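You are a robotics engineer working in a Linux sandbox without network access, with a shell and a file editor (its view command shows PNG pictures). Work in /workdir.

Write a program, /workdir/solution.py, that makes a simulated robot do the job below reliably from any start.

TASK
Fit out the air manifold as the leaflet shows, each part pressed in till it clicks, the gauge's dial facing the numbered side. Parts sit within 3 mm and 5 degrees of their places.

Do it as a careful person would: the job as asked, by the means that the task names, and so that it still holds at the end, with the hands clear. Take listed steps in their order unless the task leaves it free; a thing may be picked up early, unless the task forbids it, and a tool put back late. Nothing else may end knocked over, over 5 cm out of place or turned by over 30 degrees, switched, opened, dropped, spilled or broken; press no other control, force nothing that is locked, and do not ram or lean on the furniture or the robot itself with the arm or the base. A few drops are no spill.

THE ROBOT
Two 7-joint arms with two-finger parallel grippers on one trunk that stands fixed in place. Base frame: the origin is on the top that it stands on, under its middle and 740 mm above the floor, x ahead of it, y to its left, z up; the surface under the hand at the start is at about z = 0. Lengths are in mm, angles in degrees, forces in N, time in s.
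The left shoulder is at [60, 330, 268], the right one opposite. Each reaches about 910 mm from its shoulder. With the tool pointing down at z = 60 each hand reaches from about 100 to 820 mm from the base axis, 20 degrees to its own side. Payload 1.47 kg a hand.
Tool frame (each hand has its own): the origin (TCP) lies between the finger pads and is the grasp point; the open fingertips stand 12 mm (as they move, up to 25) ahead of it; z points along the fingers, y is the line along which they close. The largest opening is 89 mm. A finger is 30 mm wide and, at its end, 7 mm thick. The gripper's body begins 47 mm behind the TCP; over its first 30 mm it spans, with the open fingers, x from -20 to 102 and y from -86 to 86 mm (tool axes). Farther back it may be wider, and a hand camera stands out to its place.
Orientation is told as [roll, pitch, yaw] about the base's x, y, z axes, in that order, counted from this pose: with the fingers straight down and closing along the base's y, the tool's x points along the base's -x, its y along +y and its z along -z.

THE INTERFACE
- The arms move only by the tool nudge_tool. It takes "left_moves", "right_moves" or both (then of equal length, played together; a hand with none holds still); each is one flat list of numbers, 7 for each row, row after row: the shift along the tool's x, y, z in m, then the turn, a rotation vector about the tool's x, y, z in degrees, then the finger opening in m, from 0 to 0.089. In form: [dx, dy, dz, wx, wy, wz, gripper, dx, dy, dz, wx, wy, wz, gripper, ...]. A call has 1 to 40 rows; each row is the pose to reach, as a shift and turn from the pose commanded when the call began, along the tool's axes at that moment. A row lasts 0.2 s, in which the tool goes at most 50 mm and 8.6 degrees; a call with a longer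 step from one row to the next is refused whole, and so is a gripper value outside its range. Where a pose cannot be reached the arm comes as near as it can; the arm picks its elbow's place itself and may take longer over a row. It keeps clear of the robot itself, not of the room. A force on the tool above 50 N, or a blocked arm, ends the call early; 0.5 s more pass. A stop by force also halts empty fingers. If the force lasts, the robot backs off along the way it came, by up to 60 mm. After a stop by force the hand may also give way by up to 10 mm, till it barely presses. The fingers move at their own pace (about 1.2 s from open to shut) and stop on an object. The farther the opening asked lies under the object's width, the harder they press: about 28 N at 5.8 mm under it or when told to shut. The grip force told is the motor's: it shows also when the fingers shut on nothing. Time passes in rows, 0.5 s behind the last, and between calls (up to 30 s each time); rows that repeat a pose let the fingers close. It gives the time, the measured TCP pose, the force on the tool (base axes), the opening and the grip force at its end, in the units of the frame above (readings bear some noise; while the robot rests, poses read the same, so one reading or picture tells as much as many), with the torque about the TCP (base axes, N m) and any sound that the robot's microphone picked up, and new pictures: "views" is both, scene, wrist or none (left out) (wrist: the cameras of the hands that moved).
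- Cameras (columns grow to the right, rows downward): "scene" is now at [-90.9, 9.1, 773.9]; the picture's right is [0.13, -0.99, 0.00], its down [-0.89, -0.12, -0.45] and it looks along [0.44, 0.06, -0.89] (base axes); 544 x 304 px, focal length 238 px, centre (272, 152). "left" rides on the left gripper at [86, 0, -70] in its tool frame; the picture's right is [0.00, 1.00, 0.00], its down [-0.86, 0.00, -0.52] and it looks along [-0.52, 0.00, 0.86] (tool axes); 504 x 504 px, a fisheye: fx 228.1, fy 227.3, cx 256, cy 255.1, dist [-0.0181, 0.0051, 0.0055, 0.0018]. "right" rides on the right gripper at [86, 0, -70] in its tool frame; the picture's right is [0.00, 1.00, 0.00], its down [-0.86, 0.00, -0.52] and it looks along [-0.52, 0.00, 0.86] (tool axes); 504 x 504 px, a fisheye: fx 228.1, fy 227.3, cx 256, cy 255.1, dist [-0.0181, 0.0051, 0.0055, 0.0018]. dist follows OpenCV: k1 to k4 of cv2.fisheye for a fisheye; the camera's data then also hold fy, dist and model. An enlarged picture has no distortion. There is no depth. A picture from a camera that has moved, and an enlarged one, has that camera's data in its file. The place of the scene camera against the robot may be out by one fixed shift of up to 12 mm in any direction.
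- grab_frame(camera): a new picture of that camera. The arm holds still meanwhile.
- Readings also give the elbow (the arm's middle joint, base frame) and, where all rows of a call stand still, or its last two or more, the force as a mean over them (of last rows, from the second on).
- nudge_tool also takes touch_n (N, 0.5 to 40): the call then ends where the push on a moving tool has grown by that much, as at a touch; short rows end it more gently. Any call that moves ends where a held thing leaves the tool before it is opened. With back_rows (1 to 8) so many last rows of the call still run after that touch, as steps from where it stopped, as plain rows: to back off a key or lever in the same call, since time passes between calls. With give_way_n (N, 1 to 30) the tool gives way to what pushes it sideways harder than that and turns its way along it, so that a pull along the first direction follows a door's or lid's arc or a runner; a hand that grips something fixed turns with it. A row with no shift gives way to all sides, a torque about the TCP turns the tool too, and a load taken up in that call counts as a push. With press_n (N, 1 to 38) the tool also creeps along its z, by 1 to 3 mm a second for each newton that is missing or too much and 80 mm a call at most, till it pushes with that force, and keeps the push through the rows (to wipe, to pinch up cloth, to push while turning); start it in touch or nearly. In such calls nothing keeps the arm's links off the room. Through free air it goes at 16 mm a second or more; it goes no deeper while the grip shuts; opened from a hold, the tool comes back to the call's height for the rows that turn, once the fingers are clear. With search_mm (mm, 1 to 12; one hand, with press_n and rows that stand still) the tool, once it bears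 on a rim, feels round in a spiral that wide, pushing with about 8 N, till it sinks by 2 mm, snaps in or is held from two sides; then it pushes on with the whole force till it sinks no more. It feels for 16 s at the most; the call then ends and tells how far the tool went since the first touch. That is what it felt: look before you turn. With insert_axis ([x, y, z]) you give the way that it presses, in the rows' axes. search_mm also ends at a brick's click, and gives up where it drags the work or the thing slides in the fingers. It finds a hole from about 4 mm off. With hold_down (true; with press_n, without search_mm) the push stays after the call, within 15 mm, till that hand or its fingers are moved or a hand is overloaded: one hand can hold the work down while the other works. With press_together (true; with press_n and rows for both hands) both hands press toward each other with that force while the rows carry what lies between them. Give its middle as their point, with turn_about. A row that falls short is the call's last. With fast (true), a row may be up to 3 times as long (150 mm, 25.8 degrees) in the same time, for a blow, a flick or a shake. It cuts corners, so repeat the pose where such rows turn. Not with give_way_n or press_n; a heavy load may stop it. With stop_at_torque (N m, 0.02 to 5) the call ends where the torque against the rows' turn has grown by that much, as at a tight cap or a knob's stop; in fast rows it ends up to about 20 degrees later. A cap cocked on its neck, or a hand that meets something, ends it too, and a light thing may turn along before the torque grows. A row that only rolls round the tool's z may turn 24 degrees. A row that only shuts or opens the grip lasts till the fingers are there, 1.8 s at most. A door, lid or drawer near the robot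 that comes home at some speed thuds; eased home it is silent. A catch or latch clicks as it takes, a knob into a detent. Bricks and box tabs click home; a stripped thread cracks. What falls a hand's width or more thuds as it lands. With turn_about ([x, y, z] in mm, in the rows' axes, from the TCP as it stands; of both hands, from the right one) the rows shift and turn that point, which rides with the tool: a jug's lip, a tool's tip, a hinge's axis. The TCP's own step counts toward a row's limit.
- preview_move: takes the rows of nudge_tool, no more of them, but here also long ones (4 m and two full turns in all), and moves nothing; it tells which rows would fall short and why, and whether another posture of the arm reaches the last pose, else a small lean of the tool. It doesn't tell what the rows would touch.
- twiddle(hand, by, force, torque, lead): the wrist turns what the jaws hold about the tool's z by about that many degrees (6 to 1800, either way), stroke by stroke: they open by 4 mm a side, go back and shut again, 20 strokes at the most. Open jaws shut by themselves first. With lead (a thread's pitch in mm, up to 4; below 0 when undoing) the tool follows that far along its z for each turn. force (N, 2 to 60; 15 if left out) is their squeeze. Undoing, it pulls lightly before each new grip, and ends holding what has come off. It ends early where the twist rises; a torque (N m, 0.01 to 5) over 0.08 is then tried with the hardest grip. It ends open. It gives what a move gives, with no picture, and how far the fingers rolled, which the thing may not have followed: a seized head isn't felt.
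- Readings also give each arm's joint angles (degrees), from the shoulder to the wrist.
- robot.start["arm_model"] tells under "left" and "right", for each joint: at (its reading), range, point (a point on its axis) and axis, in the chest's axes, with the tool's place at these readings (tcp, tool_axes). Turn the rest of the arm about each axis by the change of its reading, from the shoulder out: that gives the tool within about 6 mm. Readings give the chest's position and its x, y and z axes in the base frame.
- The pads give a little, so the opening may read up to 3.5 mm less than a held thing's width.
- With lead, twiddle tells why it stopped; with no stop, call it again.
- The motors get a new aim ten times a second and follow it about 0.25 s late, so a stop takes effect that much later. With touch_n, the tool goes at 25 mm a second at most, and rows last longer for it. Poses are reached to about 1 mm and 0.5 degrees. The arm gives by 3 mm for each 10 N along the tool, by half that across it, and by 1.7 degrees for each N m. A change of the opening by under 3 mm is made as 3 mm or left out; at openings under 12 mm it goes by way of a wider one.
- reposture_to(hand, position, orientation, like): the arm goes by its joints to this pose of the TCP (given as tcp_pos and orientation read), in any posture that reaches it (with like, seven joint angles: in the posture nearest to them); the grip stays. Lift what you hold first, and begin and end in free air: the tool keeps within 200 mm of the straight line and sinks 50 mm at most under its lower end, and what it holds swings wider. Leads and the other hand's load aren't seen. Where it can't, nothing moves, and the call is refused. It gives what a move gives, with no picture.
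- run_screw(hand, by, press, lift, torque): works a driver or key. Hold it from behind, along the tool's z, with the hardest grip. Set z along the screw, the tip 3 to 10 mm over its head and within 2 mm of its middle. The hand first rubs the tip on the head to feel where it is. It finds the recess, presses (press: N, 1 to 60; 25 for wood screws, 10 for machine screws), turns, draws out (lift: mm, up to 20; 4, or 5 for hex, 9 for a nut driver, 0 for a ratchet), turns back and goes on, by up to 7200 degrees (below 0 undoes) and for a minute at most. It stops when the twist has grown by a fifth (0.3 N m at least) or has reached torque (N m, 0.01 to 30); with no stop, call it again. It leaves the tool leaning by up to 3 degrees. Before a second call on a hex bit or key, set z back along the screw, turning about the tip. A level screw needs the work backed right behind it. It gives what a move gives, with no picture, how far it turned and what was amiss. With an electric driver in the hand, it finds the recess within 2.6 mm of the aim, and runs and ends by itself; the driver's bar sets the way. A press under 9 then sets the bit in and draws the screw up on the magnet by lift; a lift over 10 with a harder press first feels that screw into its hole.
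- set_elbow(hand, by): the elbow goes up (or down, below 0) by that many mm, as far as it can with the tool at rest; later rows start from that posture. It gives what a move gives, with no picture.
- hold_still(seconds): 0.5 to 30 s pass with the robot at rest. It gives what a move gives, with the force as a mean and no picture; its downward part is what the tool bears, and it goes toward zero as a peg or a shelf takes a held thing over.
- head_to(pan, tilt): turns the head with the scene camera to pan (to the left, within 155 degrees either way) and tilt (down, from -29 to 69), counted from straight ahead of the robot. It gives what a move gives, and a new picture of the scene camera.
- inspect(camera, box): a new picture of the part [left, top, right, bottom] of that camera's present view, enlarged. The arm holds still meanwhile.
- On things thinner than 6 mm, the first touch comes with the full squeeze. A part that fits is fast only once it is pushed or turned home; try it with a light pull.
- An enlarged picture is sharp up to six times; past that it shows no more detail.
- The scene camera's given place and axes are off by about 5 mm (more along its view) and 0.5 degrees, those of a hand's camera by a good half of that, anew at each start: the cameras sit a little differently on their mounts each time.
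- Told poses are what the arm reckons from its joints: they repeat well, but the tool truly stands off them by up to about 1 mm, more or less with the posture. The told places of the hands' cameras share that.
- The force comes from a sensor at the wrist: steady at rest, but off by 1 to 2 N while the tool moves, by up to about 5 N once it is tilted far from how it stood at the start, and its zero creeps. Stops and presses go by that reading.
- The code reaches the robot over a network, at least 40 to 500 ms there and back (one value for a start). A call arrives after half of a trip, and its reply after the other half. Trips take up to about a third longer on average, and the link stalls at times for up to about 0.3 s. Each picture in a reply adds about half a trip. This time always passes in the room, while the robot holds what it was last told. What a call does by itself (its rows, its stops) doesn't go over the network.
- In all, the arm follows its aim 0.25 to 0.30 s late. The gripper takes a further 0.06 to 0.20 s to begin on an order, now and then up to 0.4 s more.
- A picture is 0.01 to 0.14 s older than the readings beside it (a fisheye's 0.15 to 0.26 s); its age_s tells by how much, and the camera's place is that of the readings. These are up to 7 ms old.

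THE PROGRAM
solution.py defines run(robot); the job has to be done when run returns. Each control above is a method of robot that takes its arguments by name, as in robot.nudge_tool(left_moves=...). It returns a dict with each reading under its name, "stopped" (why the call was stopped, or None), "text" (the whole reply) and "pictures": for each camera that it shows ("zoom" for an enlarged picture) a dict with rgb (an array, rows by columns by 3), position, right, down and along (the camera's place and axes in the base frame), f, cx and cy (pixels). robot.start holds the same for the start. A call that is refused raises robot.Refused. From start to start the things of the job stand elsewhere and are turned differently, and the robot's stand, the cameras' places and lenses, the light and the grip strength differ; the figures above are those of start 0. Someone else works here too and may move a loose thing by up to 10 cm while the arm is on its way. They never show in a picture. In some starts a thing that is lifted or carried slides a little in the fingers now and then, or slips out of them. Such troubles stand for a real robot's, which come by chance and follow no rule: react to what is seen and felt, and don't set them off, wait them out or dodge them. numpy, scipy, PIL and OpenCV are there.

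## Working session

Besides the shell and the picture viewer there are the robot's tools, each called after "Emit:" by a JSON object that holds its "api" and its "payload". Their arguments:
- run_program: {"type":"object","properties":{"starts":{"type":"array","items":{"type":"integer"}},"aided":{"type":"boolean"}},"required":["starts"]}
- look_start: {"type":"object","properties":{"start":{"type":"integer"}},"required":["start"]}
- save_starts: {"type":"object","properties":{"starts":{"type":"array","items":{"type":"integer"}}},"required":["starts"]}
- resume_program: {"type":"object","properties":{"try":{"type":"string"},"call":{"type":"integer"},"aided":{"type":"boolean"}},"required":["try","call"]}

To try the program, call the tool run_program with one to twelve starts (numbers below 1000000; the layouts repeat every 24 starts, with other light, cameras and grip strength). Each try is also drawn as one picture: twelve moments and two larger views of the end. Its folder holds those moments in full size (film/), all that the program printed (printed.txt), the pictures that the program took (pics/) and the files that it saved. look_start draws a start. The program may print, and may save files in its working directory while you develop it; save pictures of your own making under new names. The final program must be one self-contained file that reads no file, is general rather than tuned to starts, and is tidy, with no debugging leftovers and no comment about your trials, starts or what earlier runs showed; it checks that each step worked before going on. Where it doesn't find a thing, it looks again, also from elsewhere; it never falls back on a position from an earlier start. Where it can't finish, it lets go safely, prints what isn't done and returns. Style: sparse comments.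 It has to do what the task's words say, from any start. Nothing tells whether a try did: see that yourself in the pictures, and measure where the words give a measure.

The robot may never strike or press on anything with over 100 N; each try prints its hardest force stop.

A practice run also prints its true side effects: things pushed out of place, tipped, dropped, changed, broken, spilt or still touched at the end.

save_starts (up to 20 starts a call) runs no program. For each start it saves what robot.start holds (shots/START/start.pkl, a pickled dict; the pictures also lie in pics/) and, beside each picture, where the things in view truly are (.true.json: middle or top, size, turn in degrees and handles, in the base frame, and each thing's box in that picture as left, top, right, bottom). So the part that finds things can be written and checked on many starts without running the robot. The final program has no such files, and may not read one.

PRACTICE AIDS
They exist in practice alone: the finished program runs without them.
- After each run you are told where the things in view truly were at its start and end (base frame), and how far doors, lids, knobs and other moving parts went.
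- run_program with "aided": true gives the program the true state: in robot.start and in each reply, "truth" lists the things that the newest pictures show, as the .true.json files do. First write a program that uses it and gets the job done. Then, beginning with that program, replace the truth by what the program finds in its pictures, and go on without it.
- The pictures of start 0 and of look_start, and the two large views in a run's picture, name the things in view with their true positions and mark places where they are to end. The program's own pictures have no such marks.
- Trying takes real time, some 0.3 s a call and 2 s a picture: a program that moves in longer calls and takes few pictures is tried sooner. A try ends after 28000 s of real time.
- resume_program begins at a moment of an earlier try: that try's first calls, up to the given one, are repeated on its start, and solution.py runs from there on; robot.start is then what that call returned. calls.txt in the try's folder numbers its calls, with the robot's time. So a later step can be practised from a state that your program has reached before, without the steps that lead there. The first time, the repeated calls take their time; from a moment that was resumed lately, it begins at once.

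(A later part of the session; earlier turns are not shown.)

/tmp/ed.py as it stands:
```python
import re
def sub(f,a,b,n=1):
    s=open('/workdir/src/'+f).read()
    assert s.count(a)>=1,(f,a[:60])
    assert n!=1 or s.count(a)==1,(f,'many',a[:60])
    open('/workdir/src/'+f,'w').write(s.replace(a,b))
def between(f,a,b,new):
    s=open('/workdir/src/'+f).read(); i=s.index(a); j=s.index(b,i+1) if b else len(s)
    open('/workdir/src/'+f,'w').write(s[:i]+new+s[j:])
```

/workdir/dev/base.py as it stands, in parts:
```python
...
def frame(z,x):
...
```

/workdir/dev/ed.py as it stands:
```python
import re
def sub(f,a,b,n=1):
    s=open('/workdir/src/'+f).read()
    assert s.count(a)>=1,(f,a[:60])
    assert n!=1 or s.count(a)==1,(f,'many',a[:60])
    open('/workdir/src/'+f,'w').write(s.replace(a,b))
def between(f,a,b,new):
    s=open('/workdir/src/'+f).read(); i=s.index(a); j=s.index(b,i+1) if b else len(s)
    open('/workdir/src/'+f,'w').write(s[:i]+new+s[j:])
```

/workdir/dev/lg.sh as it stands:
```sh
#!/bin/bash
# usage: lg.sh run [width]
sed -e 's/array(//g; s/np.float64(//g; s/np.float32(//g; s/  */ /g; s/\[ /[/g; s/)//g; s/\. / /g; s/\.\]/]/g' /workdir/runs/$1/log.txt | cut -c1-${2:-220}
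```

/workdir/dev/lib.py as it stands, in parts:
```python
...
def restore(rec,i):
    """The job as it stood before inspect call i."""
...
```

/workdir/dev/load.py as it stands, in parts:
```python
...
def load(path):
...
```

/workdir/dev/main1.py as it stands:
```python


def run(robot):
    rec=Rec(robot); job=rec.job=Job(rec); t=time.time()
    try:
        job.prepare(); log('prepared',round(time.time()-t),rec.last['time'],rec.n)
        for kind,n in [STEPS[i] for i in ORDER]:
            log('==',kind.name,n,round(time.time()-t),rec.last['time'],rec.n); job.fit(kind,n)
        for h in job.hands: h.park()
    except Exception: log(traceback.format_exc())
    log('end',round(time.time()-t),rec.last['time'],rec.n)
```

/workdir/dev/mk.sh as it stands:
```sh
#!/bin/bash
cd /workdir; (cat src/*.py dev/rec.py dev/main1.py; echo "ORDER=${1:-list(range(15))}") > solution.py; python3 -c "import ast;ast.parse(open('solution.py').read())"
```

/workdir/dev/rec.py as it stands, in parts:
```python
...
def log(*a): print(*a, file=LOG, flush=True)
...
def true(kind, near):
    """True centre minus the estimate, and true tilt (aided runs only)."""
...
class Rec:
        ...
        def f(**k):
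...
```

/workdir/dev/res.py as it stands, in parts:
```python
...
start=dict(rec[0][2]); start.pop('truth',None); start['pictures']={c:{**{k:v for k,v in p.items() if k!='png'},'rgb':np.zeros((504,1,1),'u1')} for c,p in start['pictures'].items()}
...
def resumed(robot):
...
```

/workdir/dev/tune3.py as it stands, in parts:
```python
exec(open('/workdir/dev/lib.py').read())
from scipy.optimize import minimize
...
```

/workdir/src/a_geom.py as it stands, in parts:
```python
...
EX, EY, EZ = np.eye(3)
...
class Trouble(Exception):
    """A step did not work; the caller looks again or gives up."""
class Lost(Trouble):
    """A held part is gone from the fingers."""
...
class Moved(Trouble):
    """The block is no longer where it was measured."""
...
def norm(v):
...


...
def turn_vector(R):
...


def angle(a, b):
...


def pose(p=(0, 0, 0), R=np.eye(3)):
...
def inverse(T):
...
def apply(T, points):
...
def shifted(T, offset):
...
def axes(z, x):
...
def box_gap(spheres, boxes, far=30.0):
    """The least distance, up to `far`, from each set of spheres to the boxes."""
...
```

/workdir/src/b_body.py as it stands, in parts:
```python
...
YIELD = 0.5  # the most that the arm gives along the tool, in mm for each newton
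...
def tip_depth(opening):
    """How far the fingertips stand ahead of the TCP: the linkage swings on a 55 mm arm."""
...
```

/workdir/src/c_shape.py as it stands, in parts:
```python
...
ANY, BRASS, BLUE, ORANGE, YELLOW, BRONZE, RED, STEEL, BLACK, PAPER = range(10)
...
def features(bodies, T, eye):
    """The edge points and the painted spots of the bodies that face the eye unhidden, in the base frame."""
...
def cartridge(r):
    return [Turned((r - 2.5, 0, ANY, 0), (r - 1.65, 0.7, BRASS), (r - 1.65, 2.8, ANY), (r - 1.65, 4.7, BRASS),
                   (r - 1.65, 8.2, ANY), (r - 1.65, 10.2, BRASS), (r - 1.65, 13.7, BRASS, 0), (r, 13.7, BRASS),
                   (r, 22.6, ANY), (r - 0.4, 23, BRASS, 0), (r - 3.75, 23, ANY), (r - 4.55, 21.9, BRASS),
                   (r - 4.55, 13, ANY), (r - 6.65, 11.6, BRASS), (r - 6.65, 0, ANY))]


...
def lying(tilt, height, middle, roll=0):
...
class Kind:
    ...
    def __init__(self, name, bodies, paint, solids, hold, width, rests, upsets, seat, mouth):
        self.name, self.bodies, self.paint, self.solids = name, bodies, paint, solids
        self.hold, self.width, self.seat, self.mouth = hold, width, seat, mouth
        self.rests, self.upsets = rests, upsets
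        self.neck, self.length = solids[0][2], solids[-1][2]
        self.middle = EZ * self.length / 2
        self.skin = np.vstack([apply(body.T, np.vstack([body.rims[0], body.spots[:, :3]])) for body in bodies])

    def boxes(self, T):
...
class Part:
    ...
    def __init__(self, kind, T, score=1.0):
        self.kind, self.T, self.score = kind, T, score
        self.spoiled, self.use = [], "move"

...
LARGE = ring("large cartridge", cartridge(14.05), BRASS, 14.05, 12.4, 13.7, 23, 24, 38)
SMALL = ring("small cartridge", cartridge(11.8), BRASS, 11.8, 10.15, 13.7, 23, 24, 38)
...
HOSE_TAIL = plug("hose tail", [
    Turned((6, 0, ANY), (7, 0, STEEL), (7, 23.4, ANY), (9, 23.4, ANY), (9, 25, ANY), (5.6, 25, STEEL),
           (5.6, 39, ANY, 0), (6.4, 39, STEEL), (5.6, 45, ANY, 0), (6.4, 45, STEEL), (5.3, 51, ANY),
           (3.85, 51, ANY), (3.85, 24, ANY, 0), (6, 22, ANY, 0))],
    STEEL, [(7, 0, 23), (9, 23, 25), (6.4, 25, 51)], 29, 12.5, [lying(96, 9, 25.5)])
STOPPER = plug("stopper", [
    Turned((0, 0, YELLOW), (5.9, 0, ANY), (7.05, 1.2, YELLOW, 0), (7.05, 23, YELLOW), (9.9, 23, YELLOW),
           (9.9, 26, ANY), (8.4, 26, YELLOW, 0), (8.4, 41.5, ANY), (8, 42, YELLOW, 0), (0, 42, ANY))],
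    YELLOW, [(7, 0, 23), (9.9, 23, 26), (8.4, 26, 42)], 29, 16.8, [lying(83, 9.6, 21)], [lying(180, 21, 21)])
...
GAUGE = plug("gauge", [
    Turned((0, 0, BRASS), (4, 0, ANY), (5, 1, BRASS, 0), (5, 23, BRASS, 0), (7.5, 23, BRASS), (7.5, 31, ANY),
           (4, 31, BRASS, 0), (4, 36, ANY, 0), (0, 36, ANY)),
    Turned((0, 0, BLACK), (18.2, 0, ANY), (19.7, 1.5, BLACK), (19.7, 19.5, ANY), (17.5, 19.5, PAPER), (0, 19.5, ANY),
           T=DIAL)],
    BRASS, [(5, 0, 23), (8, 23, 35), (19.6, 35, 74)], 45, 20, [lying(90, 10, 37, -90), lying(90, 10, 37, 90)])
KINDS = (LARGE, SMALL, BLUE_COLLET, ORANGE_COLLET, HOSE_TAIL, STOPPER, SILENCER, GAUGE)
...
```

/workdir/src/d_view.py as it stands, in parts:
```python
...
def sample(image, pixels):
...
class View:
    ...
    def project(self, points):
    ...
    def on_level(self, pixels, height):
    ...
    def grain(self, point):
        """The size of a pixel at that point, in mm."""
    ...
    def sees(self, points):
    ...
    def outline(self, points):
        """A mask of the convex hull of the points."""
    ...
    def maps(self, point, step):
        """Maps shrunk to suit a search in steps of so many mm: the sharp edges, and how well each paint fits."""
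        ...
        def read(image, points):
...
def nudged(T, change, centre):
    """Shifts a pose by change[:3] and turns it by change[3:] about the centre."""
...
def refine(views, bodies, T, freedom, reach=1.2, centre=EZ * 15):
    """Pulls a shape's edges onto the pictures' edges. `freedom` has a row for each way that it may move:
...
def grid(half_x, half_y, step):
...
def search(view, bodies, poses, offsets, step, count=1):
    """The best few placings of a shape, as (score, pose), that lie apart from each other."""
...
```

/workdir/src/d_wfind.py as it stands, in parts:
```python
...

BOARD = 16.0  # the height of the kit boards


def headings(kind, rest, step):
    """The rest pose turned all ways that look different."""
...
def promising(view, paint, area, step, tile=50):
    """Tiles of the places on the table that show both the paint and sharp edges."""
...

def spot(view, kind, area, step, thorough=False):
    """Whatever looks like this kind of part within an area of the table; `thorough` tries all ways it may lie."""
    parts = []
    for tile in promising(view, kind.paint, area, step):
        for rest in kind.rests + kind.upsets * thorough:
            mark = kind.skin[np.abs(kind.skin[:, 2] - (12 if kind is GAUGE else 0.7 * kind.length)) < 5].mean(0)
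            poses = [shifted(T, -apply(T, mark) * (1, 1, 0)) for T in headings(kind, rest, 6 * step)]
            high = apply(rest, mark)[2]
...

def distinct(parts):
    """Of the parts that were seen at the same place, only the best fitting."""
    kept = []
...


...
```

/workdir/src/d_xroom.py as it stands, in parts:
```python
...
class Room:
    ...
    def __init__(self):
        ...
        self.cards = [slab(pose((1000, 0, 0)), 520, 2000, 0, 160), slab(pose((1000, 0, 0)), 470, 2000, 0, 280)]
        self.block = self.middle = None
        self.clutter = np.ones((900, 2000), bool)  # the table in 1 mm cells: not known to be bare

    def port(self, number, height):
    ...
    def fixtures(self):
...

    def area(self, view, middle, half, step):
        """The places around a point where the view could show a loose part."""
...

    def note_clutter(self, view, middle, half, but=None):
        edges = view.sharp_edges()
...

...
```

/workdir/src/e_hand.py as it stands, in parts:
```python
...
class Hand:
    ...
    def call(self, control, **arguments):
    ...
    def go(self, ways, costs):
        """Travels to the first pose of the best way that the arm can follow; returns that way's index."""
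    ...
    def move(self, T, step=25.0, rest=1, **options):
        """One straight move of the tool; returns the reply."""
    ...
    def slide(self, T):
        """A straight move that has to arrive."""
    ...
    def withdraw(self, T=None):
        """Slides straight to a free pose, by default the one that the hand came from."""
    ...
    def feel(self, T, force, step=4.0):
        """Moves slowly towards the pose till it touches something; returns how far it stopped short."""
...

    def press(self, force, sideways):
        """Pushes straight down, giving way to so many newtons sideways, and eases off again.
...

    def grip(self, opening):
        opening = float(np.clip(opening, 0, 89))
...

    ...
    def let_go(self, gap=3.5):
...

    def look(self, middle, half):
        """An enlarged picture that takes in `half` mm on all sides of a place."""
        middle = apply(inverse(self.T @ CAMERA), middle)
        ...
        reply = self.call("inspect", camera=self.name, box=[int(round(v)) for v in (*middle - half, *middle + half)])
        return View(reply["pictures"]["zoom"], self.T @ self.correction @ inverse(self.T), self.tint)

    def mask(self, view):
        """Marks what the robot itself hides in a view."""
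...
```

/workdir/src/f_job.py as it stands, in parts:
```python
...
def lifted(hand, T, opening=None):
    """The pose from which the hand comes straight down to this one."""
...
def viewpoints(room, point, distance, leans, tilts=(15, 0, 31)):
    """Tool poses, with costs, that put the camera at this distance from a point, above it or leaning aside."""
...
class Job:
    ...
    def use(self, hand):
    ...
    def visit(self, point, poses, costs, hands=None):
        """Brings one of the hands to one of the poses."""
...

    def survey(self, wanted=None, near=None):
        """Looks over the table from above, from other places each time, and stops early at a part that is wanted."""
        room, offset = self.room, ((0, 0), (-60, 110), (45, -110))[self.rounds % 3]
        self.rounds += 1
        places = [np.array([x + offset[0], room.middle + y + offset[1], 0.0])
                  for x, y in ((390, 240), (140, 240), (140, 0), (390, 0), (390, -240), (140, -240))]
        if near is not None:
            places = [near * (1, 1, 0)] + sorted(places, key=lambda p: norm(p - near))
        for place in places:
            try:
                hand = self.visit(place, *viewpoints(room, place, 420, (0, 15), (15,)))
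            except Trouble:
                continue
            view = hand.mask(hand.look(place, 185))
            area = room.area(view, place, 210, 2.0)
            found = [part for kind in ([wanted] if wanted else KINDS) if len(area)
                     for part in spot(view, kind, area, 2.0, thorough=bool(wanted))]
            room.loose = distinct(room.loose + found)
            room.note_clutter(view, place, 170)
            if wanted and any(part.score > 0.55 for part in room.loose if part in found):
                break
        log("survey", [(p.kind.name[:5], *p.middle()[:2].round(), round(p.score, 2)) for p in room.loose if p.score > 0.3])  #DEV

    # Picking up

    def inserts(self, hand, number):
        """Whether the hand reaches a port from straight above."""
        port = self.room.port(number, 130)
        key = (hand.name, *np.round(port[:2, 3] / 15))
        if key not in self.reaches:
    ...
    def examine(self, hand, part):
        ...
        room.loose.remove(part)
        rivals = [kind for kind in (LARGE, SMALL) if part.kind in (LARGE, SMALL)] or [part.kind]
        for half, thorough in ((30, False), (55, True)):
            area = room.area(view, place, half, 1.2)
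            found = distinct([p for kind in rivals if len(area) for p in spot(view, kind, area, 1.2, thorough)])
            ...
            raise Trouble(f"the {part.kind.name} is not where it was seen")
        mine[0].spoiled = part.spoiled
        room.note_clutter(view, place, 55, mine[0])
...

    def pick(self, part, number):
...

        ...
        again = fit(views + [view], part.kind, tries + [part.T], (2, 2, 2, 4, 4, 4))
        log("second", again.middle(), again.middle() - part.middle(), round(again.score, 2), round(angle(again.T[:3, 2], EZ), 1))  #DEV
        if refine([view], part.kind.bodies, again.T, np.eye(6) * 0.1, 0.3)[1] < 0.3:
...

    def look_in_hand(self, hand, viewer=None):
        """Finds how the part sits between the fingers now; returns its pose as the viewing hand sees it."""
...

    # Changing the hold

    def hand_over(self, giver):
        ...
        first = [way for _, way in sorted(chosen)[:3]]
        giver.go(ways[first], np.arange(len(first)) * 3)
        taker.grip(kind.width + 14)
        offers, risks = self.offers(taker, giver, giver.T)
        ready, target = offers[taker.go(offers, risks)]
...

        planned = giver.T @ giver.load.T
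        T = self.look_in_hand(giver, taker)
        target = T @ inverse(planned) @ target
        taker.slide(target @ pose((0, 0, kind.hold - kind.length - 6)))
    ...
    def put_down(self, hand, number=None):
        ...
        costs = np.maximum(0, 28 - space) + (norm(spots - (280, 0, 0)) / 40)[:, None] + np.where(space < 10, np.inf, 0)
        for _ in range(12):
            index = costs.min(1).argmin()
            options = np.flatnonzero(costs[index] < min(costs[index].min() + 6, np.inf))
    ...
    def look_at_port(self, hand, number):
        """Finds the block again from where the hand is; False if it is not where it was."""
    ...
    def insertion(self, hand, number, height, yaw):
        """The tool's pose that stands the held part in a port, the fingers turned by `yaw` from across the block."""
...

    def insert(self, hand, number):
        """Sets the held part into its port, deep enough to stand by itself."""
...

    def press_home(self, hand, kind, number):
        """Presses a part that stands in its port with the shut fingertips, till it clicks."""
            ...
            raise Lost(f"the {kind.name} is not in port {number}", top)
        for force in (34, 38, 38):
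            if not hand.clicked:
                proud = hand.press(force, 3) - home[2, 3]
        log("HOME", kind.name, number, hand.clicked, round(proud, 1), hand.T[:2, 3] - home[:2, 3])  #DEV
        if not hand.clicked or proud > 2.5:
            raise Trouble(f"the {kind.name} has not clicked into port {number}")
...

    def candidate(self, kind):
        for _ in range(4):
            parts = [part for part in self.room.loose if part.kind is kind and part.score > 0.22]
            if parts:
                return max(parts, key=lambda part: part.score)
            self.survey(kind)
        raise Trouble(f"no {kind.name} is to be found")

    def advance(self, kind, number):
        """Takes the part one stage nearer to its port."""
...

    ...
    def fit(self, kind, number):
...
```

View /tmp/a.png

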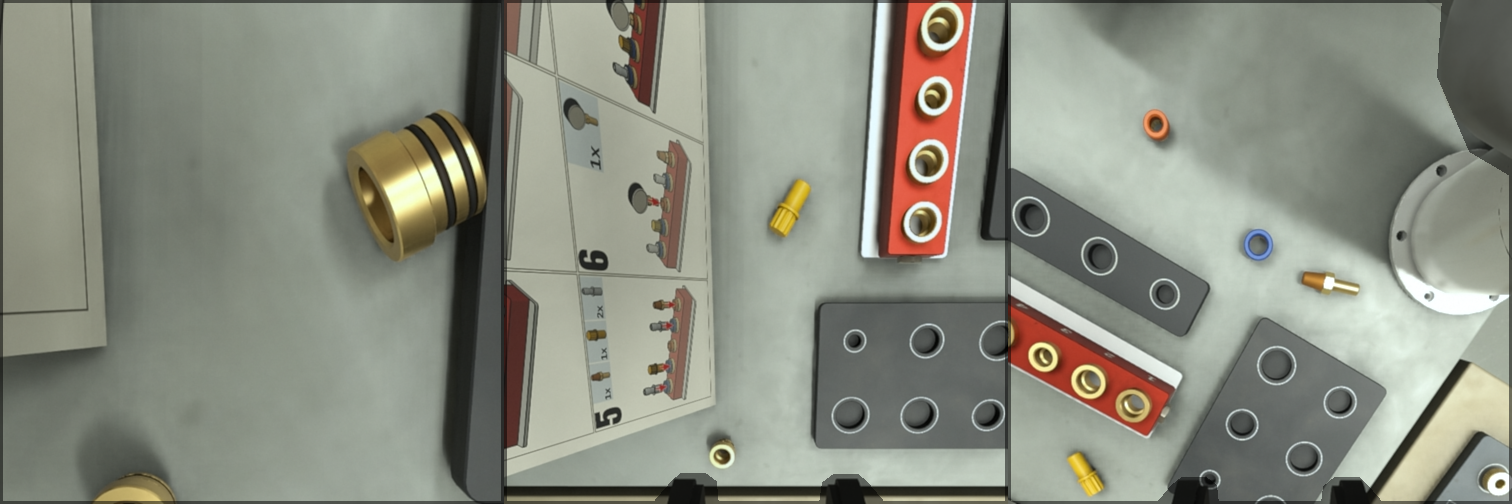

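```bash
cd /workdir && cat > /tmp/e.py <<'E'
exec(open('/workdir/dev/ed.py').read())
sub('c_shape.py','''(7.05, 1.2, YELLOW, 0), (7.05, 23, YELLOW), (9.9, 23, YELLOW),
           (9.9, 26, ANY), (8.4, 26, YELLOW, 0), (8.4, 41.5, ANY), (8, 42, YELLOW, 0), (0, 42, ANY))],''',
'''(7.1, 1.2, YELLOW, 0), (7.1, 23.2, YELLOW), (9.9, 23.2, YELLOW),
           (9.9, 26, ANY), (8.3, 26, YELLOW, 0), (8.3, 41, ANY, 0), (7.8, 42, YELLOW), (0, 42, ANY))],''')
sub('c_shape.py',"(r - 6.65, 11.6, BRASS), (r - 6.65, 0, ANY))]","(r - 6.65, 11.6, BRASS), (r - 6.65, 0, BRASS))]")
sub('c_shape.py','''        self.middle = EZ * self.length / 2
''','''        self.middle = EZ * self.length / 2
        self.sure = 0.33 if paint == STEEL else 0.44  # the score from which a sighting is trusted
''')
sub('e_hand.py','''    def look(self, middle, half):
        """An enlarged picture that takes in `half` mm on all sides of a place."""''','''    def look(self, middle, half, frame=np.eye(4)):
        """An enlarged picture that takes in `half` mm on all sides of a place, its camera told in a given frame."""''')
sub('e_hand.py',"self.T @ self.correction @ inverse(self.T), self.tint)","inverse(frame) @ self.T @ self.correction @ inverse(self.T), self.tint)")
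between('e_hand.py','    def press(self','    def grip(self','''    def _bear_down(self, **options):
        self.call("nudge_tool", **{self.name + "_moves": [0, 0, 0, 0, 0, 0, self.opening / 1000] * 6},
                  insert_axis=(-self.T[2, :3]).tolist(), **options)
        self.aim = self.T
        log("   bear", options, self.T[:3, 3], self.force, self.clicked)  #DEV

    def seek(self, force, width):
        """Feels round for the hole under the held part, then pushes the part in."""
        self._bear_down(press_n=force, search_mm=width)

    def press(self, force):
        """Pushes straight down, giving way sideways, and eases off again. Returns the height that it sank to."""
        self._bear_down(press_n=force, give_way_n=3)
        lowest = self.T
        self.move(shifted(lowest, EZ * YIELD * max(self.force[2], 0)), step=4.0, give_way_n=2)
        self.aim = self.T
        return lowest[2, 3]

''')
between('f_job.py','    def look_in_hand(','    # Changing the hold','''    def look_in_hand(self, hand):
        """Finds how the part sits between the fingers now; returns the view, told in the tool frame."""
        part = hand.load
        view = hand.look(apply(hand.T, part.middle()), part.kind.length / 2 + 14, hand.T)
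        offsets = np.vstack([grid(12, 12, 1.2)[:, (0, 2, 1)] + aside * EY for aside in (-1.2, 0, 1.2)])
        part.T = held_pose(view, part, hand.width, offsets, lambda T: T, 1.5)
        log("   ", true(part.kind, apply(hand.T, part.middle())))  #DEV
        return view

''')
sub('f_job.py','''        giver.go(ways[first], np.arange(len(first)) * 3)
''','''        giver.go(ways[first], np.arange(len(first)) * 3)
        self.look_in_hand(giver)
''')
sub('f_job.py','''        T = self.look_in_hand(giver, taker)
''','''        view = taker.look(apply(planned, kind.middle), kind.length / 2 + 14)
        across = axes(apply(planned, kind.middle) - view.eye, view.T[:3, 0]).T
        tries = [planned] + [T for _, T in search(view, kind.bodies, [planned], grid(3, 3, 0.6) @ across, 0.8, 2)]
        freedom = np.hstack([across * np.array([[1.5], [1.5], [0.2]]), np.zeros((3, 3))])
        T, score = max((refine([view], kind.bodies, T, freedom, 0.8) for T in tries), key=lambda f: f[1])
        log("taker", (T - planned)[:3, 3] @ taker.T[:3, :3], round(score, 2), true(kind, apply(T, kind.middle)))  #DEV
        T = T if score > 0.4 else planned
''')
between('f_job.py','    def insert(self, hand','    def press_home(','''    def feel_rim(self, hand, number, yaw, view):
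        """Touches the port's rim with the part's foot: one picture alone leaves its distance in doubt."""
        part, kind = hand.load, hand.load.kind
        rim = self.insertion(hand, number, kind.mouth, yaw) @ pose((0, 5, 0))
        hand.slide(shifted(rim, 14 * EZ))
        short = hand.feel(shifted(rim, -9 * EZ), 3, 3.0)
        log("   rim", round(short - 9, 1))  #DEV
        if short < 1:
            raise Trouble(f"the {kind.name} is not held as it seemed")
        touched, up = hand.T, hand.T[2, :3]
        hand.move(shifted(touched, 6 * EZ))

        def resting(T):
            return shifted(T, up * (kind.mouth - apply(touched @ T, kind.skin)[:, 2].min()))

        part.T = held_pose(view, part, hand.width, grid(14, 1.8, 0.6) @ axes(up, EX).T, resting, 0.1)

    def insert(self, hand, number):
        """Sets the held part into its port, deep enough to stand by itself."""
        kind = hand.load.kind
        self.use(hand)
        yaws = [0] if kind is GAUGE else [flip + turned for turned in (0, 15, -15, 30, -30) for flip in (0, 180)]
        lows = [self.insertion(hand, number, kind.seat + 3, yaw) for yaw in yaws]
        ways = [[lifted(hand, T), T] for T in lows]
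        yaw = yaws[hand.go(ways, [abs((yaw + 90) % 180 - 90) / 8 for yaw in yaws])]
        depth = kind.mouth - kind.seat - 2.5
        for _ in range(3):
            if not self.look_at_port(hand, number):
                raise Moved("the block is not where it was")
            view = self.look_in_hand(hand)
            if angle(hand.load.T[:3, 2], -EZ) > 22 or abs(hand.load.middle()[0]) > 14:
                raise Trouble(f"the {kind.name} has slid too far in the fingers")
            self.feel_rim(hand, number, yaw, view)
            mouth = self.insertion(hand, number, kind.mouth, yaw)
            hand.slide(shifted(mouth, 6 * EZ))
            hand.feel(shifted(mouth, 2 * EZ), 4, 2)
            short = hand.feel(shifted(mouth, -depth * EZ), 4, 2)
            log("   insert", round(depth - short, 1), "of", depth, (hand.T - mouth)[:3, 3] @ mouth[:3, :3])  #DEV
            if short > 1.5:
                hand.seek(9, 4)
                log("   sought", (hand.T - mouth)[:3, 3] @ mouth[:3, :3])  #DEV
            if mouth[2, 3] - hand.T[2, 3] > depth - 1.5:
                self.placed = True
                if kind is GAUGE:
                    hand.press(32)
                hand.let_go(3)
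                return hand.slide(shifted(hand.T, EZ * (kind.length - kind.hold + 10)))
            hand.slide(shifted(hand.T, (mouth[2, 3] - hand.T[2, 3] + 8) * EZ))
            hand.withdraw()
        raise Trouble(f"the {kind.name} does not go into port {number}")

''')
sub('f_job.py','''        for force in (34, 38, 38):
            if not hand.clicked:
                proud = hand.press(force, 3) - home[2, 3]
''','''        if not hand.clicked:
            proud = hand.press(force) - home[2, 3]
''')
sub('f_job.py','def press_home(self, hand, kind, number):','def press_home(self, hand, kind, number, force=35):')
between('f_job.py','    def candidate(','    def advance(','''    def candidate(self, kind):
        for doubt in (0, 0, 0.1, 0.1, 0.2):
            parts = [part for part in self.room.loose if part.kind is kind and part.score > max(0.2, kind.sure - doubt)]
            if parts:
                return max(parts, key=lambda part: part.score)
            self.survey(kind)
        raise Trouble(f"no {kind.name} is to be found")

''')
between('f_job.py','    def survey(','    # Picking up','''    def survey(self, wanted=None, near=None):
        """Looks over the table from above, from other places each time, till a wanted part newly shows."""
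        room, offset = self.room, ((0, 0), (-60, 110), (45, -110))[self.rounds % 3]
        self.rounds += 1
        places = [np.array([x + offset[0], room.middle + y + offset[1], 0.0])
                  for x, y in ((390, 240), (140, 240), (140, 0), (390, 0), (390, -240), (140, -240))]
        if near is not None:
            places = [near * (1, 1, 0)] + sorted(places, key=lambda p: norm(p - near))
        for place in places:
            try:
                hand = self.visit(place, *viewpoints(room, place, 420, (0, 15), (15,)))
            except Trouble:
                continue
            view = hand.mask(hand.look(place, 185))
            found = [part for kind in ([wanted] if wanted else KINDS)
                     for part in room.find(view, kind, place, 210, 2.0, FALLEN if wanted else RESTING)]
            known = [part.middle() for part in room.loose if part.score > part.kind.sure]
            room.loose = distinct(room.loose + found)
            room.note_clutter(view, place, 170)
            if not wanted:
                room.first_views.append(view)
            elif any(part.score > part.kind.sure + 0.05 and all(norm(part.middle() - p) > 20 for p in known)
                     for part in found):
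                break
        if not wanted:
            room.first_parts = [part.middle() for part in room.loose if part.score > part.kind.sure]
        log("survey", [(p.kind.name[:5], *p.middle()[:2].round(), round(p.score, 2)) for p in room.loose if p.score > 0.3 and wanted in (None, p.kind)])  #DEV

''')
between('f_job.py','        for half, thorough in ((30','        mine[0].spoiled','''        for half, effort in ((30, RESTING), (55, FALLEN), (30, LEANING)):
            found += [p for kind in rivals for p in room.find(view, kind, place, half, 1.2, effort)]
            found = distinct(found)
            log("examine", part.kind.name, [(p.kind.name[:5], p.middle(), round(p.coarse, 2), round(p.fine, 2), round(angle(p.T[:3, 2], EZ))) for p in found[:2]], true(part.kind, found[0].middle() if found else place))  #DEV
            if any(p.kind is part.kind and p.score > p.kind.sure + 0.06 for p in found):
                break
        found = [p for p in found if p.score > p.kind.sure - 0.03]
        mine = [p for p in found if p.kind is part.kind]
        room.loose = distinct([p for p in room.loose if all(norm(p.middle() - f.middle()) > 10 for f in found)] + found)
        if not mine or mine[0] not in room.loose:
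            room.note_clutter(view, place, 55)
            text = f"the {part.kind.name} is not where it was seen"
            raise Lost(text, place) if part.score > part.kind.sure else Trouble(text)
''')
sub('f_job.py','''or [part.kind]
        for half''','''or [part.kind]
        found = []
        for half''')
sub('f_job.py','round(angle(again.T[:3, 2], EZ), 1))  #DEV','round(angle(again.T[:3, 2], EZ), 1), true(part.kind, again.middle()))  #DEV')
sub('f_job.py','for _ in range(12):\n            try:','for _ in range(20):\n            try:')
between('d_xroom.py','    def area(self','    def note_clutter(','''    def find(self, view, kind, middle, half, step, effort):
        """The parts of one kind that a view shows around a point of the table."""
        area = grid(half, half, step) + middle * (1, 1, 0)
        ground = np.c_[area + 3 * EZ, np.zeros(len(area))]
        area = area[(box_gap(ground[:, None], self.fixtures(), 5.0) > 1) & (area[:, 0] > -60)]
        area = area[view.sees(area + 9 * EZ)] if len(area) else area
        parts = spot(view, kind, area, step, effort) if len(area) else []
        return [part for part in parts if part.resting or not self.foreign(part)]

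    def foreign(self, part):
        """Whether something of this colour, and no part of the job, lay there from the start."""
        place = part.middle()
        if any(norm((place - p)[:2]) < 25 for p in self.first_parts):
            return False
        spots = apply(part.T, part.kind.skin)
        for view in self.first_views:
            if view.sees(spots).all():
                shrink, _, paints = view.maps(place, 2.0)
                if sample(paints[part.kind.paint], (view.project(spots)[None] + 0.5) / shrink - 0.5).mean() > 0.15:
                    return True
        return False

''')
sub('d_xroom.py','''        self.block = self.middle = None
''','''        self.block = self.middle = None
        self.first_views, self.first_parts = [], []
''')
sub('c_shape.py','self.spoiled, self.use = [], "move"','self.spoiled, self.use, self.resting = [], "move", True')
between('d_wfind.py','def spot(','def distinct(','''def leanings(kind):
    """The ways in which a part may lean on something."""
    poses = [lying(tilt, 0, kind.length / 2, roll) for tilt in range(20, 161, 20)
             for roll in ((-120, -90, -60, 60, 90, 120) if kind is GAUGE else (0,))]
    return [shifted(T, -EZ * apply(T, kind.skin)[:, 2].min()) for T in poses]


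def spot(view, kind, area, step, effort):
    """Whatever looks like this kind of part within an area of the table."""
    rests = leanings(kind) if effort == LEANING else kind.rests + kind.upsets * (effort == FALLEN)
    freedom = (3, 3, 3, 6, 6, 6) if effort == LEANING else (3, 3, 1, 3, 3, 6)
    mark = kind.skin[np.abs(kind.skin[:, 2] - (12 if kind is GAUGE else 0.7 * kind.length)) < 5].mean(0)
    parts = []
    for tile in promising(view, kind.paint, area, step):
        for rest in rests:
            poses = [shifted(T, -apply(T, mark) * (1, 1, 0)) for T in headings(kind, rest, 6 * step)]
            high = apply(rest, mark)[2]
            levels = [0.0] + [BOARD] * (effort == FALLEN and high < 20)
            offsets = np.vstack([view.on_level(view.project(tile + 10 * EZ), high + z) - high * EZ for z in levels])
            found = [(score, T) for score, T in search(view, kind.bodies, poses, offsets, step, 6) if score > 0.2]
            while found:
                score, first = found[0]
                middle = apply(first, kind.middle)
                same = [norm(apply(T, kind.middle) - middle) < 12 for _, T in found]
                tries = [T for (_, T), s in zip(found, same) if s][:3]
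                if kind is HOSE_TAIL:
                    tries += [nudged(T, np.r_[0, 0, 0, 0, 0, 180], middle) for T in tries]
                part = fit([view], kind, tries, freedom)
                part.coarse, part.fine = score, part.score  #DEV
                part.score *= np.sqrt(score)
                part.resting = any(rest is T for T in kind.rests) and middle[2] < apply(rest, kind.middle)[2] + 1
                parts.append(part)
                found = [f for f, s in zip(found, same) if not s]
    kept, taken = [], np.zeros(view.usable.shape, np.float32)
    for part in sorted(parts, key=lambda p: -p.score):
        skin = apply(part.T, kind.skin)
        if sample(taken, view.project(skin)[None]).mean() < 0.3:
            kept.append(part)
            taken[view.outline(skin)] = 1
    return kept


def held_pose(view, part, width, offsets, settle, rise):
    """The pose of a held part, which may have slid or turned between the pads; all is told in the tool frame.
    `settle` puts a supposed pose at its height, and `rise` is the doubt about that height."""
    kind, before, grip = part.kind, part.T, EZ * (tip_depth(width) - 6)
    step = norm(offsets[1] - offsets[0])
    firm, loose = np.diag([1.5, 1, rise, 0.3, 0.3, 1]), np.diag([1.5, 1, rise, 0.9, 3.6, 1])
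    poses = [settle(nudged(before, np.r_[0, 0, 0, tilt * EY], grip)) for tilt in range(-32, 33, 4)]
    tries = [(T, firm) for _, T in search(view, kind.bodies, [settle(before)], offsets, step, 4)]
    tries += [(settle(before), firm)] + [(T, loose) for _, T in search(view, kind.bodies, poses, offsets, step, 5)]
    fits = [refine([view], kind.bodies, T, freedom, centre=apply(inverse(before), grip)) for T, freedom in tries]
    shown = [len(features(kind.bodies, T, view.eye).edges) for T, _ in fits]
    merits = [(score - 0.2) * count / max(shown) - 0.005 * norm(apply(T, kind.middle) - part.middle())
              - min(0.012 * angle(T[:3, 2], before[:3, 2]), 0.05) for (T, score), count in zip(fits, shown)]
    T, score = fits[int(np.argmax(merits))]
    log("in hand", kind.name, apply(T, kind.middle) - part.middle(), turn_vector(T[:3, :3] @ before[:3, :3].T), round(score, 2), np.round(np.array(merits) * 100).astype(int))  #DEV
    return T if score > 0.36 else settle(before)


''')
sub('d_wfind.py','''BOARD = 16.0  # the height of the kit boards
''','''BOARD = 16.0  # the height of the kit boards
RESTING, FALLEN, LEANING = range(3)  # which poses a search tries
''')
E
python3 /tmp/e.py && dev/mk.sh && grep -n "area(\|thorough" src/*.py
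cat > dev/t_ins.py <<'E'
def run(robot):
    rec,job=resumed(robot); hand=job.busy; number=NUMBER; kind=hand.load.kind
    try:
        view=job.look_in_hand(hand)
        yaw=min((0,180),key=lambda y:angle(job.insertion(hand,number,50,y)[:3,0],hand.T[:3,0]))
        home=hand.T; depth=kind.mouth-kind.seat-2.5
        job.feel_rim(hand,number,yaw,view)
        for aside in ((0,0),(1.5,0),(-1.5,0),(0,1.5),(0,-1.5),(3,0),(-3,0),(0,3),(0,-3)):
            c=job.insertion(hand,number,kind.mouth,yaw); target=c@pose((*aside,0))
            hand.slide(shifted(target,8*EZ)); hand.feel(shifted(target,2*EZ),4,2)
            sunk=depth-hand.feel(shifted(target,-depth*EZ),4,2)
            log(aside,'sunk',round(sunk,1),apply(inverse(c),hand.T[:3,3]))
            if sunk<depth-1.5:
                t=rec.last['time']; hand.seek(9,4)
                log('     ->',apply(inverse(c),hand.T[:3,3]),round(rec.last['time']-t))
            hand.move(shifted(hand.T,32*EZ),step=8); hand.aim=hand.T
            if sunk<depth-1.5:
                hand.slide(home); job.look_at_port(hand,number); view=job.look_in_hand(hand); job.feel_rim(hand,number,yaw,view)
    except Exception: log(traceback.format_exc())
NUMBER=2
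E
python3 dev/res.py 020_start0 550 dev/t_ins.py
```

```text
(no output)
```

Emit:
{"api": "resume_program", "payload": {"try": "020_start0", "call": 550, "aided": true}}

```text
start 0: the program ran to its end; ended at 1367 s after 103 calls; force stops 0; side effects: manifold blank is still touched; picture: runs/022_start0/film.png
truly, at the start (base frame, mm): red manifold block middle [325.0, 78.0, 19.0], turned -90.0 degrees; large brass cartridge middle [62.0, 116.0, 12.0], turned 179.0 degrees; blue release collet middle [103.0, -56.0, 9.0], turned -129.0 degrees; large brass cartridge middle [435.0, 51.0, 12.0], turned 80.0 degrees; blue release collet middle [249.0, -248.0, 9.0], turned 31.0 degrees; small brass cartridge middle [186.0, 288.0, 12.0], turned 177.0 degrees; orange release collet middle [120.0, 207.0, 9.0], turned -18.0 degrees; large brass cartridge middle [538.0, 312.0, 12.0], turned -25.0 degrees; blue release collet middle [393.0, -37.0, 9.0], turned 138.0 degrees; small brass cartridge middle [430.0, 101.0, 12.0], turned -32.0 degrees; orange release collet middle [167.0, 86.0, 9.0], turned 77.0 degrees; push-in hose tail middle [259.0, -49.0, 9.0], turned -134.0 degrees; push-in hose tail middle [443.0, -18.0, 9.0], turned -12.0 degrees; yellow blanking stopper middle [409.0, -147.0, 10.0], turned -91.0 degrees; sintered bronze silencer middle [230.0, 360.0, 8.0], turned -82.0 degrees; black pressure gauge middle [382.0, -221.0, 10.0], turned -51.0 degrees
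truly, at the end (base frame, mm): red manifold block middle [324.0, 78.0, 19.0], turned -89.0 degrees; large brass cartridge middle [324.0, 35.0, 36.0], turned -120.0 degrees; large brass cartridge middle [322.0, 155.0, 36.0], turned 52.0 degrees; blue release collet middle [323.0, 115.0, 47.0], turned 123.0 degrees; small brass cartridge middle [324.0, 75.0, 36.0], turned 82.0 degrees; orange release collet middle [325.0, -5.0, 47.0], turned -94.0 degrees; large brass cartridge middle [323.0, 115.0, 36.0], turned 6.0 degrees; blue release collet middle [324.0, 35.0, 47.0], turned 169.0 degrees; small brass cartridge middle [325.0, -5.0, 36.0], turned -89.0 degrees; orange release collet middle [325.0, 75.0, 52.0], turned -150.0 degrees; push-in hose tail middle [356.0, -354.0, 25.0], turned -38.0 degrees; push-in hose tail middle [322.0, 155.0, 58.0], turned 169.0 degrees; yellow blanking stopper middle [328.0, 116.0, 82.0], turned -90.0 degrees; sintered bronze silencer middle [230.0, 360.0, 8.0], turned -82.0 degrees; black pressure gauge middle [382.0, -221.0, 10.0], turned -51.0 degrees; black kit board middle [225.0, 75.0, 8.0], turned -90.0 degrees
```

```bash
cd /workdir && dev/lg.sh 022_start0 200 | sed 's/ \(0\.[0-9]*\) \[[0-9 -]*\]$/ \1/' | grep -v '^ bear' | cut -c1-150
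```

```text
in hand stopper [5.6 1.1 -2.9] [0.3 2.1 -0 ] 0.68
 TRUE[-0.3 -1.7 0.4] 2
 rim 0.5
in hand stopper [0.1 -0 -0.1] [0 -0.1 0 ] 0.68
(0, 0 sunk 2.2 [0.3 0 2.2]
STOP 8 nudge_tool stopped in row 6 (left hand: it sank and bears again, or is held from two sides; the commanded pose is now the measured one
 -> [1 -1.5 21 ] 8
port 2 [-1.4 0.2 0.7] 0.54 0.65
in hand stopper [-0.3 -1.1 0.7] [-0.1 0.2 0.1] 0.62
 TRUE[-0.1 -0.8 -0 ] 2
 rim -0.1
in hand stopper [0.2 -0 -0.2] [-0.1 0.2 0.1] 0.65
(1.5, 0 sunk 2.5 [0.9 -0.4 2.6]
STOP 19 nudge_tool stopped in row 6 (left hand: it sank and bears again, or is held from two sides; the commanded pose is now the measured one
SOUND 19 heard: pop
 -> [1.1 -0 21.7] 10
port 2 [0.1 0.1 0.3] 0.03 0.62
in hand stopper [-1.1 0.2 0.4] [0.4 -1.1 0 ] 0.65
 TRUE[-0.2 -0.5 0.9] 1
 rim -0.5
in hand stopper [0.3 -0 -0.4] [-0 -0.1 -0 ] 0.67
(-1.5, 0 sunk 1.9 [-0.8 -0.3 1.9]
STOP 30 nudge_tool stopped in row 6 (left hand: it sank and bears again, or is held from two sides; the commanded pose is now the measured one
 -> [0.1 -0.4 21.6] 4
port 2 [-0.1 0.1 0.6] 0.03 0.63
in hand stopper [0.4 -0.1 -0.1] [0.1 0.1 -0 ] 0.7
 TRUE[0.3 -0.8 -0.1] 1
 rim 0.0
in hand stopper [-0 0 0.1] [-0 0.1 0 ] 0.7
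(0, 1.5 sunk 1.4 [0.2 1.5 1.4]
STOP 41 nudge_tool stopped in row 6 (left hand: it sank and bears again, or is held from two sides; the commanded pose is now the measured one
 -> [0.3 -0.5 21.6] 4
port 2 [0.2 -0.2 0.3] -0.01 0.62
in hand stopper [0.2 -0 0.3] [0 0.2 0 ] 0.64
 TRUE[-0.8 -1.3 0.5] 1
 rim -0.4
in hand stopper [0.2 -0.1 -0.3] [-0 -0.1 0 ] 0.63
(0, -1.5 sunk 2.6 [0.4 -0.6 2.6]
STOP 52 nudge_tool stopped in row 6 (left hand: it sank and bears again, or is held from two sides; the commanded pose is now the measured one
SOUND 52 heard: pop
 -> [1.3 -1.2 21.4] 10
port 2 [-0.1 0.1 0.2] -0.1 0.63
in hand stopper [-0.3 0.3 0.2] [-0.2 0.1 0.1] 0.64
 TRUE[-0.3 -1.7 -0 ] 1
 rim -0.1
in hand stopper [0.1 0 -0.1] [-0 0 0] 0.65
(3, 0 sunk 0.1 [2.6 0.5 0.1]
STOP 63 nudge_tool stopped in row 6 (left hand: it sank and bears again, or is held from two sides; the commanded pose is now the measured one
 -> [0.5 -0.6 21.9] 6
port 2 [-0 0.1 0.7] -0.02 0.64
in hand stopper [-0.3 -0.3 -0.1] [0.1 0.3 -0 ] 0.66
 TRUE[-0.1 -0.6 0.2] 2
 rim -0.1
in hand stopper [0.2 0 -0.1] [-0.1 0.6 0 ] 0.69
(-3, 0 sunk 0.5 [-2.2 -0.2 0.5]
STOP 74 nudge_tool stopped in row 6 (left hand: it sank and bears again, or is held from two sides; the commanded pose is now the measured one
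 -> [0 0.1 21.9] 6
port 2 [0.1 -0.3 0.5] 0.03 0.63
in hand stopper [-0.1 0.2 0.4] [0.1 1 0 ] 0.67
 TRUE[-0.4 -0.6 0.9] 3
 rim -0.6
in hand stopper [0.4 -0 -0.6] [-0 -0.2 0 ] 0.66
(0, 3 sunk 0.1 [0.1 2.8 0.1]
STOP 85 nudge_tool stopped in row 6 (left hand: it sank and bears again, or is held from two sides; the commanded pose is now the measured one
 -> [1.5 -0.6 21.6] 8
port 2 [-0.1 -0 0.6] -0.01 0.63
in hand stopper [-0.5 0.1 -0.2] [-0 -0 0] 0.69
 TRUE[-0.4 -1 0.2] 3
 rim 0.1
in hand stopper [-0 0.1 0 ] [-0 0 0] 0.67
(0, -3 sunk -0.3 [-0.2 -2.9 -0.2]
STOP 96 nudge_tool stopped in row 6 (left hand: it sank and bears again, or is held from two sides; the commanded pose is now the measured one
 -> [0.8 -0.6 21.6] 8
port 2 [-0 0.2 0.7] -0.0 0.63
in hand stopper [-0.1 -0.2 0.4] [0.1 -0.3 -0.1] 0.64
 TRUE[0 -0.6 1.1] 2
 rim -0.5
in hand stopper [0.3 -0.1 -0.5] [-0 -0.2 0 ] 0.65
```

```bash
cd /workdir && python3 - <<'E'
import sys; sys.path.insert(0,'/workdir/dev')
from load import *
rec=load('runs/022_start0')
print(rec[19][2]['text'])
for i in (2,22,44,55,77):
    print(i,rec[i][0],[(t['name'][:12],t['centre'],t['tilt']) for t in rec[i][2].get('truth',[]) if 'collet' in t['name']])
E
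grep -ho "heard[^\"]*" runs/0*/log.txt | sort | uniq -c; ls runs/022_start0 runs/022_start0/film; cat runs/022_start0/printed.txt | tail -5
```

```text
time: 1186.9
left_tcp_pos: [323.5, 112.6, 85.2]
left_orientation: [0.6, -1.7, -88.4]
left_force: [-1.2, -1.3, 0.4]
left_mean force: [-2.01, -1.1, 6.05]
left_moment: [0.04, -0.04, 0.01]
left_grip_width: 16.3
left_gripper_force: 16.4
left_joint angles: [15.0, -11.4, 25.4, 155.2, 10.3, 34.0, 123.1]
left_elbow: [43.0, 310.9, 564.8]
right_tcp_pos: [260.4, -398.9, 399.5]
right_orientation: [0.1, 0.1, -135.0]
right_force: [-0.2, 0.2, -0.3]
right_mean force: [-0.21, 0.19, -0.27]
right_moment: [-0.03, -0.05, 0.01]
right_grip_width: 27.1
right_gripper_force: 0.0
right_joint angles: [-13.9, -48.5, -2.5, 126.8, -1.9, 101.5, -61.0]
right_elbow: [-119.8, -287.8, 501.0]
left joints allow a turn about the tool's z of: [310.0, -90.0]
the left tool went since the first touch: [-0.3, -0.1, 0.0]
chest position: [-0.1, 0.1, 268.0]
chest axes: [[1.0, 0.0, 0.0], [0.0, 1.0, 0.0], [0.0, 0.0, 1.0]]
head pan, tilt: [0.0, 61.9]
heard: pop
stopped in row 6 (left hand): it sank and bears again, or is held from two sides; the commanded pose is now the measured one
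2 nudge_tool [('blue release', [324.0, 155.0, 47.0], 0), ('blue release', [324.0, 115.0, 47.0], 0), ('orange relea', [325.0, -5.0, 47.0], 0), ('blue release', [325.0, 35.0, 47.0], 0), ('orange relea', [327.0, 75.0, 52.0], 20)]
22 inspect [('blue release', [322.0, 155.0, 47.0], 0), ('blue release', [323.0, 115.0, 47.0], 0), ('orange relea', [325.0, -5.0, 47.0], 0), ('blue release', [324.0, 35.0, 47.0], 0), ('orange relea', [325.0, 75.0, 52.0], 20)]
44 inspect [('blue release', [322.0, 155.0, 47.0], 0), ('blue release', [323.0, 115.0, 47.0], 0), ('orange relea', [325.0, -5.0, 47.0], 0), ('blue release', [324.0, 35.0, 47.0], 0), ('orange relea', [326.0, 75.0, 52.0], 20)]
55 inspect [('blue release', [322.0, 155.0, 47.0], 0), ('blue release', [323.0, 115.0, 47.0], 0), ('orange relea', [325.0, -5.0, 47.0], 0), ('blue release', [324.0, 35.0, 47.0], 0), ('orange relea', [325.0, 75.0, 52.0], 19)]
77 inspect [('blue release', [322.0, 155.0, 47.0], 0), ('blue release', [323.0, 115.0, 47.0], 0), ('orange relea', [325.0, -5.0, 47.0], 0), ('blue release', [324.0, 35.0, 47.0], 0), ('orange relea', [325.0, 75.0, 52.0], 19)]
      2 heard: pop
      3 heard: snap
      1 heard: thud
runs/022_start0:
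calls.txt
film
film.png
log.txt
pics
printed.txt
rec.pkl
solution.py

runs/022_start0/film:
00_0s.png
01_37s.png
02_76s.png
03_167s.png
04_238s.png
05_333s.png
06_463s.png
07_640s.png
08_835s.png
09_1026s.png
10_1201s.png
11_1367s.png
```

```bash
cd /workdir && cat > /tmp/v.py <<'E'
exec(open('/workdir/dev/lib.py').read())
import time
rec=load('runs/020_start8')
for i in (237,248,279,283,301,340,346,349,364,366,352,362):
    job,hand,v=restore(rec,i); c=v.on_level(np.array([[252.,252]]),10)[0]; wide=v.grain(c)>0.5
    if wide: hand.mask(v)
    for eff in (RESTING,FALLEN,LEANING)[:2 if wide else 3]:
        t=time.time()
        f=distinct([p for k in (LARGE,SMALL) for p in job.room.find(v,k,c,210 if wide else 55 if eff==FALLEN else 30,2.0 if wide else 1.2,eff)])
        print(i,eff,round(time.time()-t,1),[(p.kind.name[:1],*p.middle().round().astype(int).tolist(),round(float(p.score),2),round(angle(p.T[:3,2],EZ))) for p in f[:3]])
E
time python3 /tmp/v.py | cut -c1-250
```

```text
237 0 0.1 [('s', 438, 287, 9, 0.74, 0)]Traceback (most recent call last):
  File "/tmp/v.py", line 9, in <module>
    f=distinct([p for k in (LARGE,SMALL) for p in job.room.find(v,k,c,210 if wide else 55 if eff==FALLEN else 30,2.0 if wide else 1.2,eff)])
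                                                  ~~~~~~~~~~~~~^^^^^^^^^^^^^^^^^^^^^^^^^^^^^^^^^^^^^^^^^^^^^^^^^^^^^^^^^^^^^^^^^^^^^^^^^^^
  File "/workdir/src/d_xroom.py", line 53, in find
    parts = spot(view, kind, area, step, effort) if len(area) else []
            ~~~~^^^^^^^^^^^^^^^^^^^^^^^^^^^^^^^^
  File "/workdir/src/d_wfind.py", line 50, in spot
    levels = [0.0] + [BOARD] * (effort == FALLEN and high < 20)
                     ~~~~~~~~^~~~~~~~~~~~~~~~~~~~~~~~~~~~~~~~~~
TypeError: can't multiply sequence by non-int of type 'numpy.bool'

real	0m0.993s
user	0m0.993s
sys	0m0.136s
```

```bash
cd /workdir && cat > /tmp/e.py <<'E'
exec(open('/workdir/dev/ed.py').read())
sub('d_wfind.py','levels = [0.0] + [BOARD] * (effort == FALLEN and high < 20)','levels = (0.0, BOARD) if effort == FALLEN and high < 20 else (0.0,)')
sub('f_job.py','short = hand.feel(shifted(mouth, -depth * EZ), 4, 2)','short = hand.feel(shifted(mouth, -depth * EZ), 8, 2)')
sub('f_job.py','hand.seek(9, 4)','hand.seek(9, 3.5)')
sub('f_job.py','proud > 2.5:','proud > 1.8:')
E
python3 /tmp/e.py; time python3 /tmp/v.py | cut -c1-250
```

```text
237 0 0.1 [('s', 438, 287, 9, 0.74, 0)]
237 1 2.2 [('s', 438, 287, 9, 0.74, 0), ('l', 402, 268, 13, 0.56, 85)]
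237 2 6.6 [('s', 437, 286, 11, 0.36, 14), ('s', 410, 269, 13, 0.15, 100)]
248 0 0.0 []
248 1 1.6 [('l', 402, 268, 14, 0.58, 85)]
248 2 3.1 [('s', 409, 263, 13, 0.17, 161)]
279 0 0.1 [('s', 399, 266, 12, 0.22, 3)]
279 1 1.2 [('l', 401, 267, 13, 0.61, 85)]
279 2 4.5 [('l', 401, 267, 13, 0.59, 85)]
283 0 0.2 [('s', 398, 266, 11, 0.21, 1)]
283 1 1.5 [('l', 401, 267, 14, 0.58, 85)]
283 2 4.8 [('l', 402, 268, 12, 0.5, 83)]
301 0 0.3 [('s', 411, 75, 12, 0.17, 2)]
301 1 2.5 [('l', 415, 76, 13, 0.62, 84)]
301 2 8.5 [('l', 415, 76, 13, 0.61, 83)]
340 0 0.3 [('s', 221, 477, 12, 0.2, 0)]
340 1 3.2 [('l', 221, 478, 27, 0.53, 177), ('s', 221, 523, 12, 0.17, 80)]
340 2 8.1 [('l', 221, 477, 11, 0.39, 165)]
346 0 0.3 [('s', 221, 478, 10, 0.32, 1)]
346 1 2.8 [('l', 221, 478, 28, 0.47, 179), ('l', 219, 524, 14, 0.13, 80)]
346 2 7.8 [('s', 221, 479, 14, 0.29, 23)]
349 0 0.1 [('s', 355, -308, 11, 0.14, 2)]
349 1 0.6 [('s', 351, -313, 28, 0.27, 179), ('l', 352, -314, 11, 0.21, 179)]
349 2 2.3 [('l', 353, -315, 13, 0.34, 163)]
364 0 0.1 [('s', 353, -309, 11, 0.16, 2)]
364 1 0.5 [('s', 352, -312, 28, 0.26, 176), ('l', 352, -312, 12, 0.25, 177)]
364 2 2.3 [('s', 352, -314, 12, 0.28, 158)]
366 0 0.1 []
366 1 0.9 [('s', 354, -377, 27, 0.29, 178), ('l', 353, -377, 12, 0.24, 179)]
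366 2 4.0 [('l', 354, -376, 13, 0.32, 164)]
352 0 0.5 [('s', 471, 352, 11, 0.49, 2), ('s', 416, 150, 11, 0.26, 3)]
352 1 2.8 [('s', 472, 350, 11, 0.49, 176), ('s', 422, 155, 11, 0.29, 179), ('l', 416, 151, 27, 0.24, 178)]
362 0 0.4 [('l', 294, -314, 11, 0.28, 1), ('l', 290, -379, 11, 0.27, 3), ('s', 229, -312, 12, 0.22, 1)]
362 1 3.0 [('l', 291, -313, 12, 0.44, 170), ('s', 354, -312, 12, 0.38, 171), ('s', 297, -309, 28, 0.37, 177)]
real	1m18.229s
user	1m18.392s
sys	0m0.204s
```

```bash
cd /workdir && dev/mk.sh
```

```text
(no output)
```

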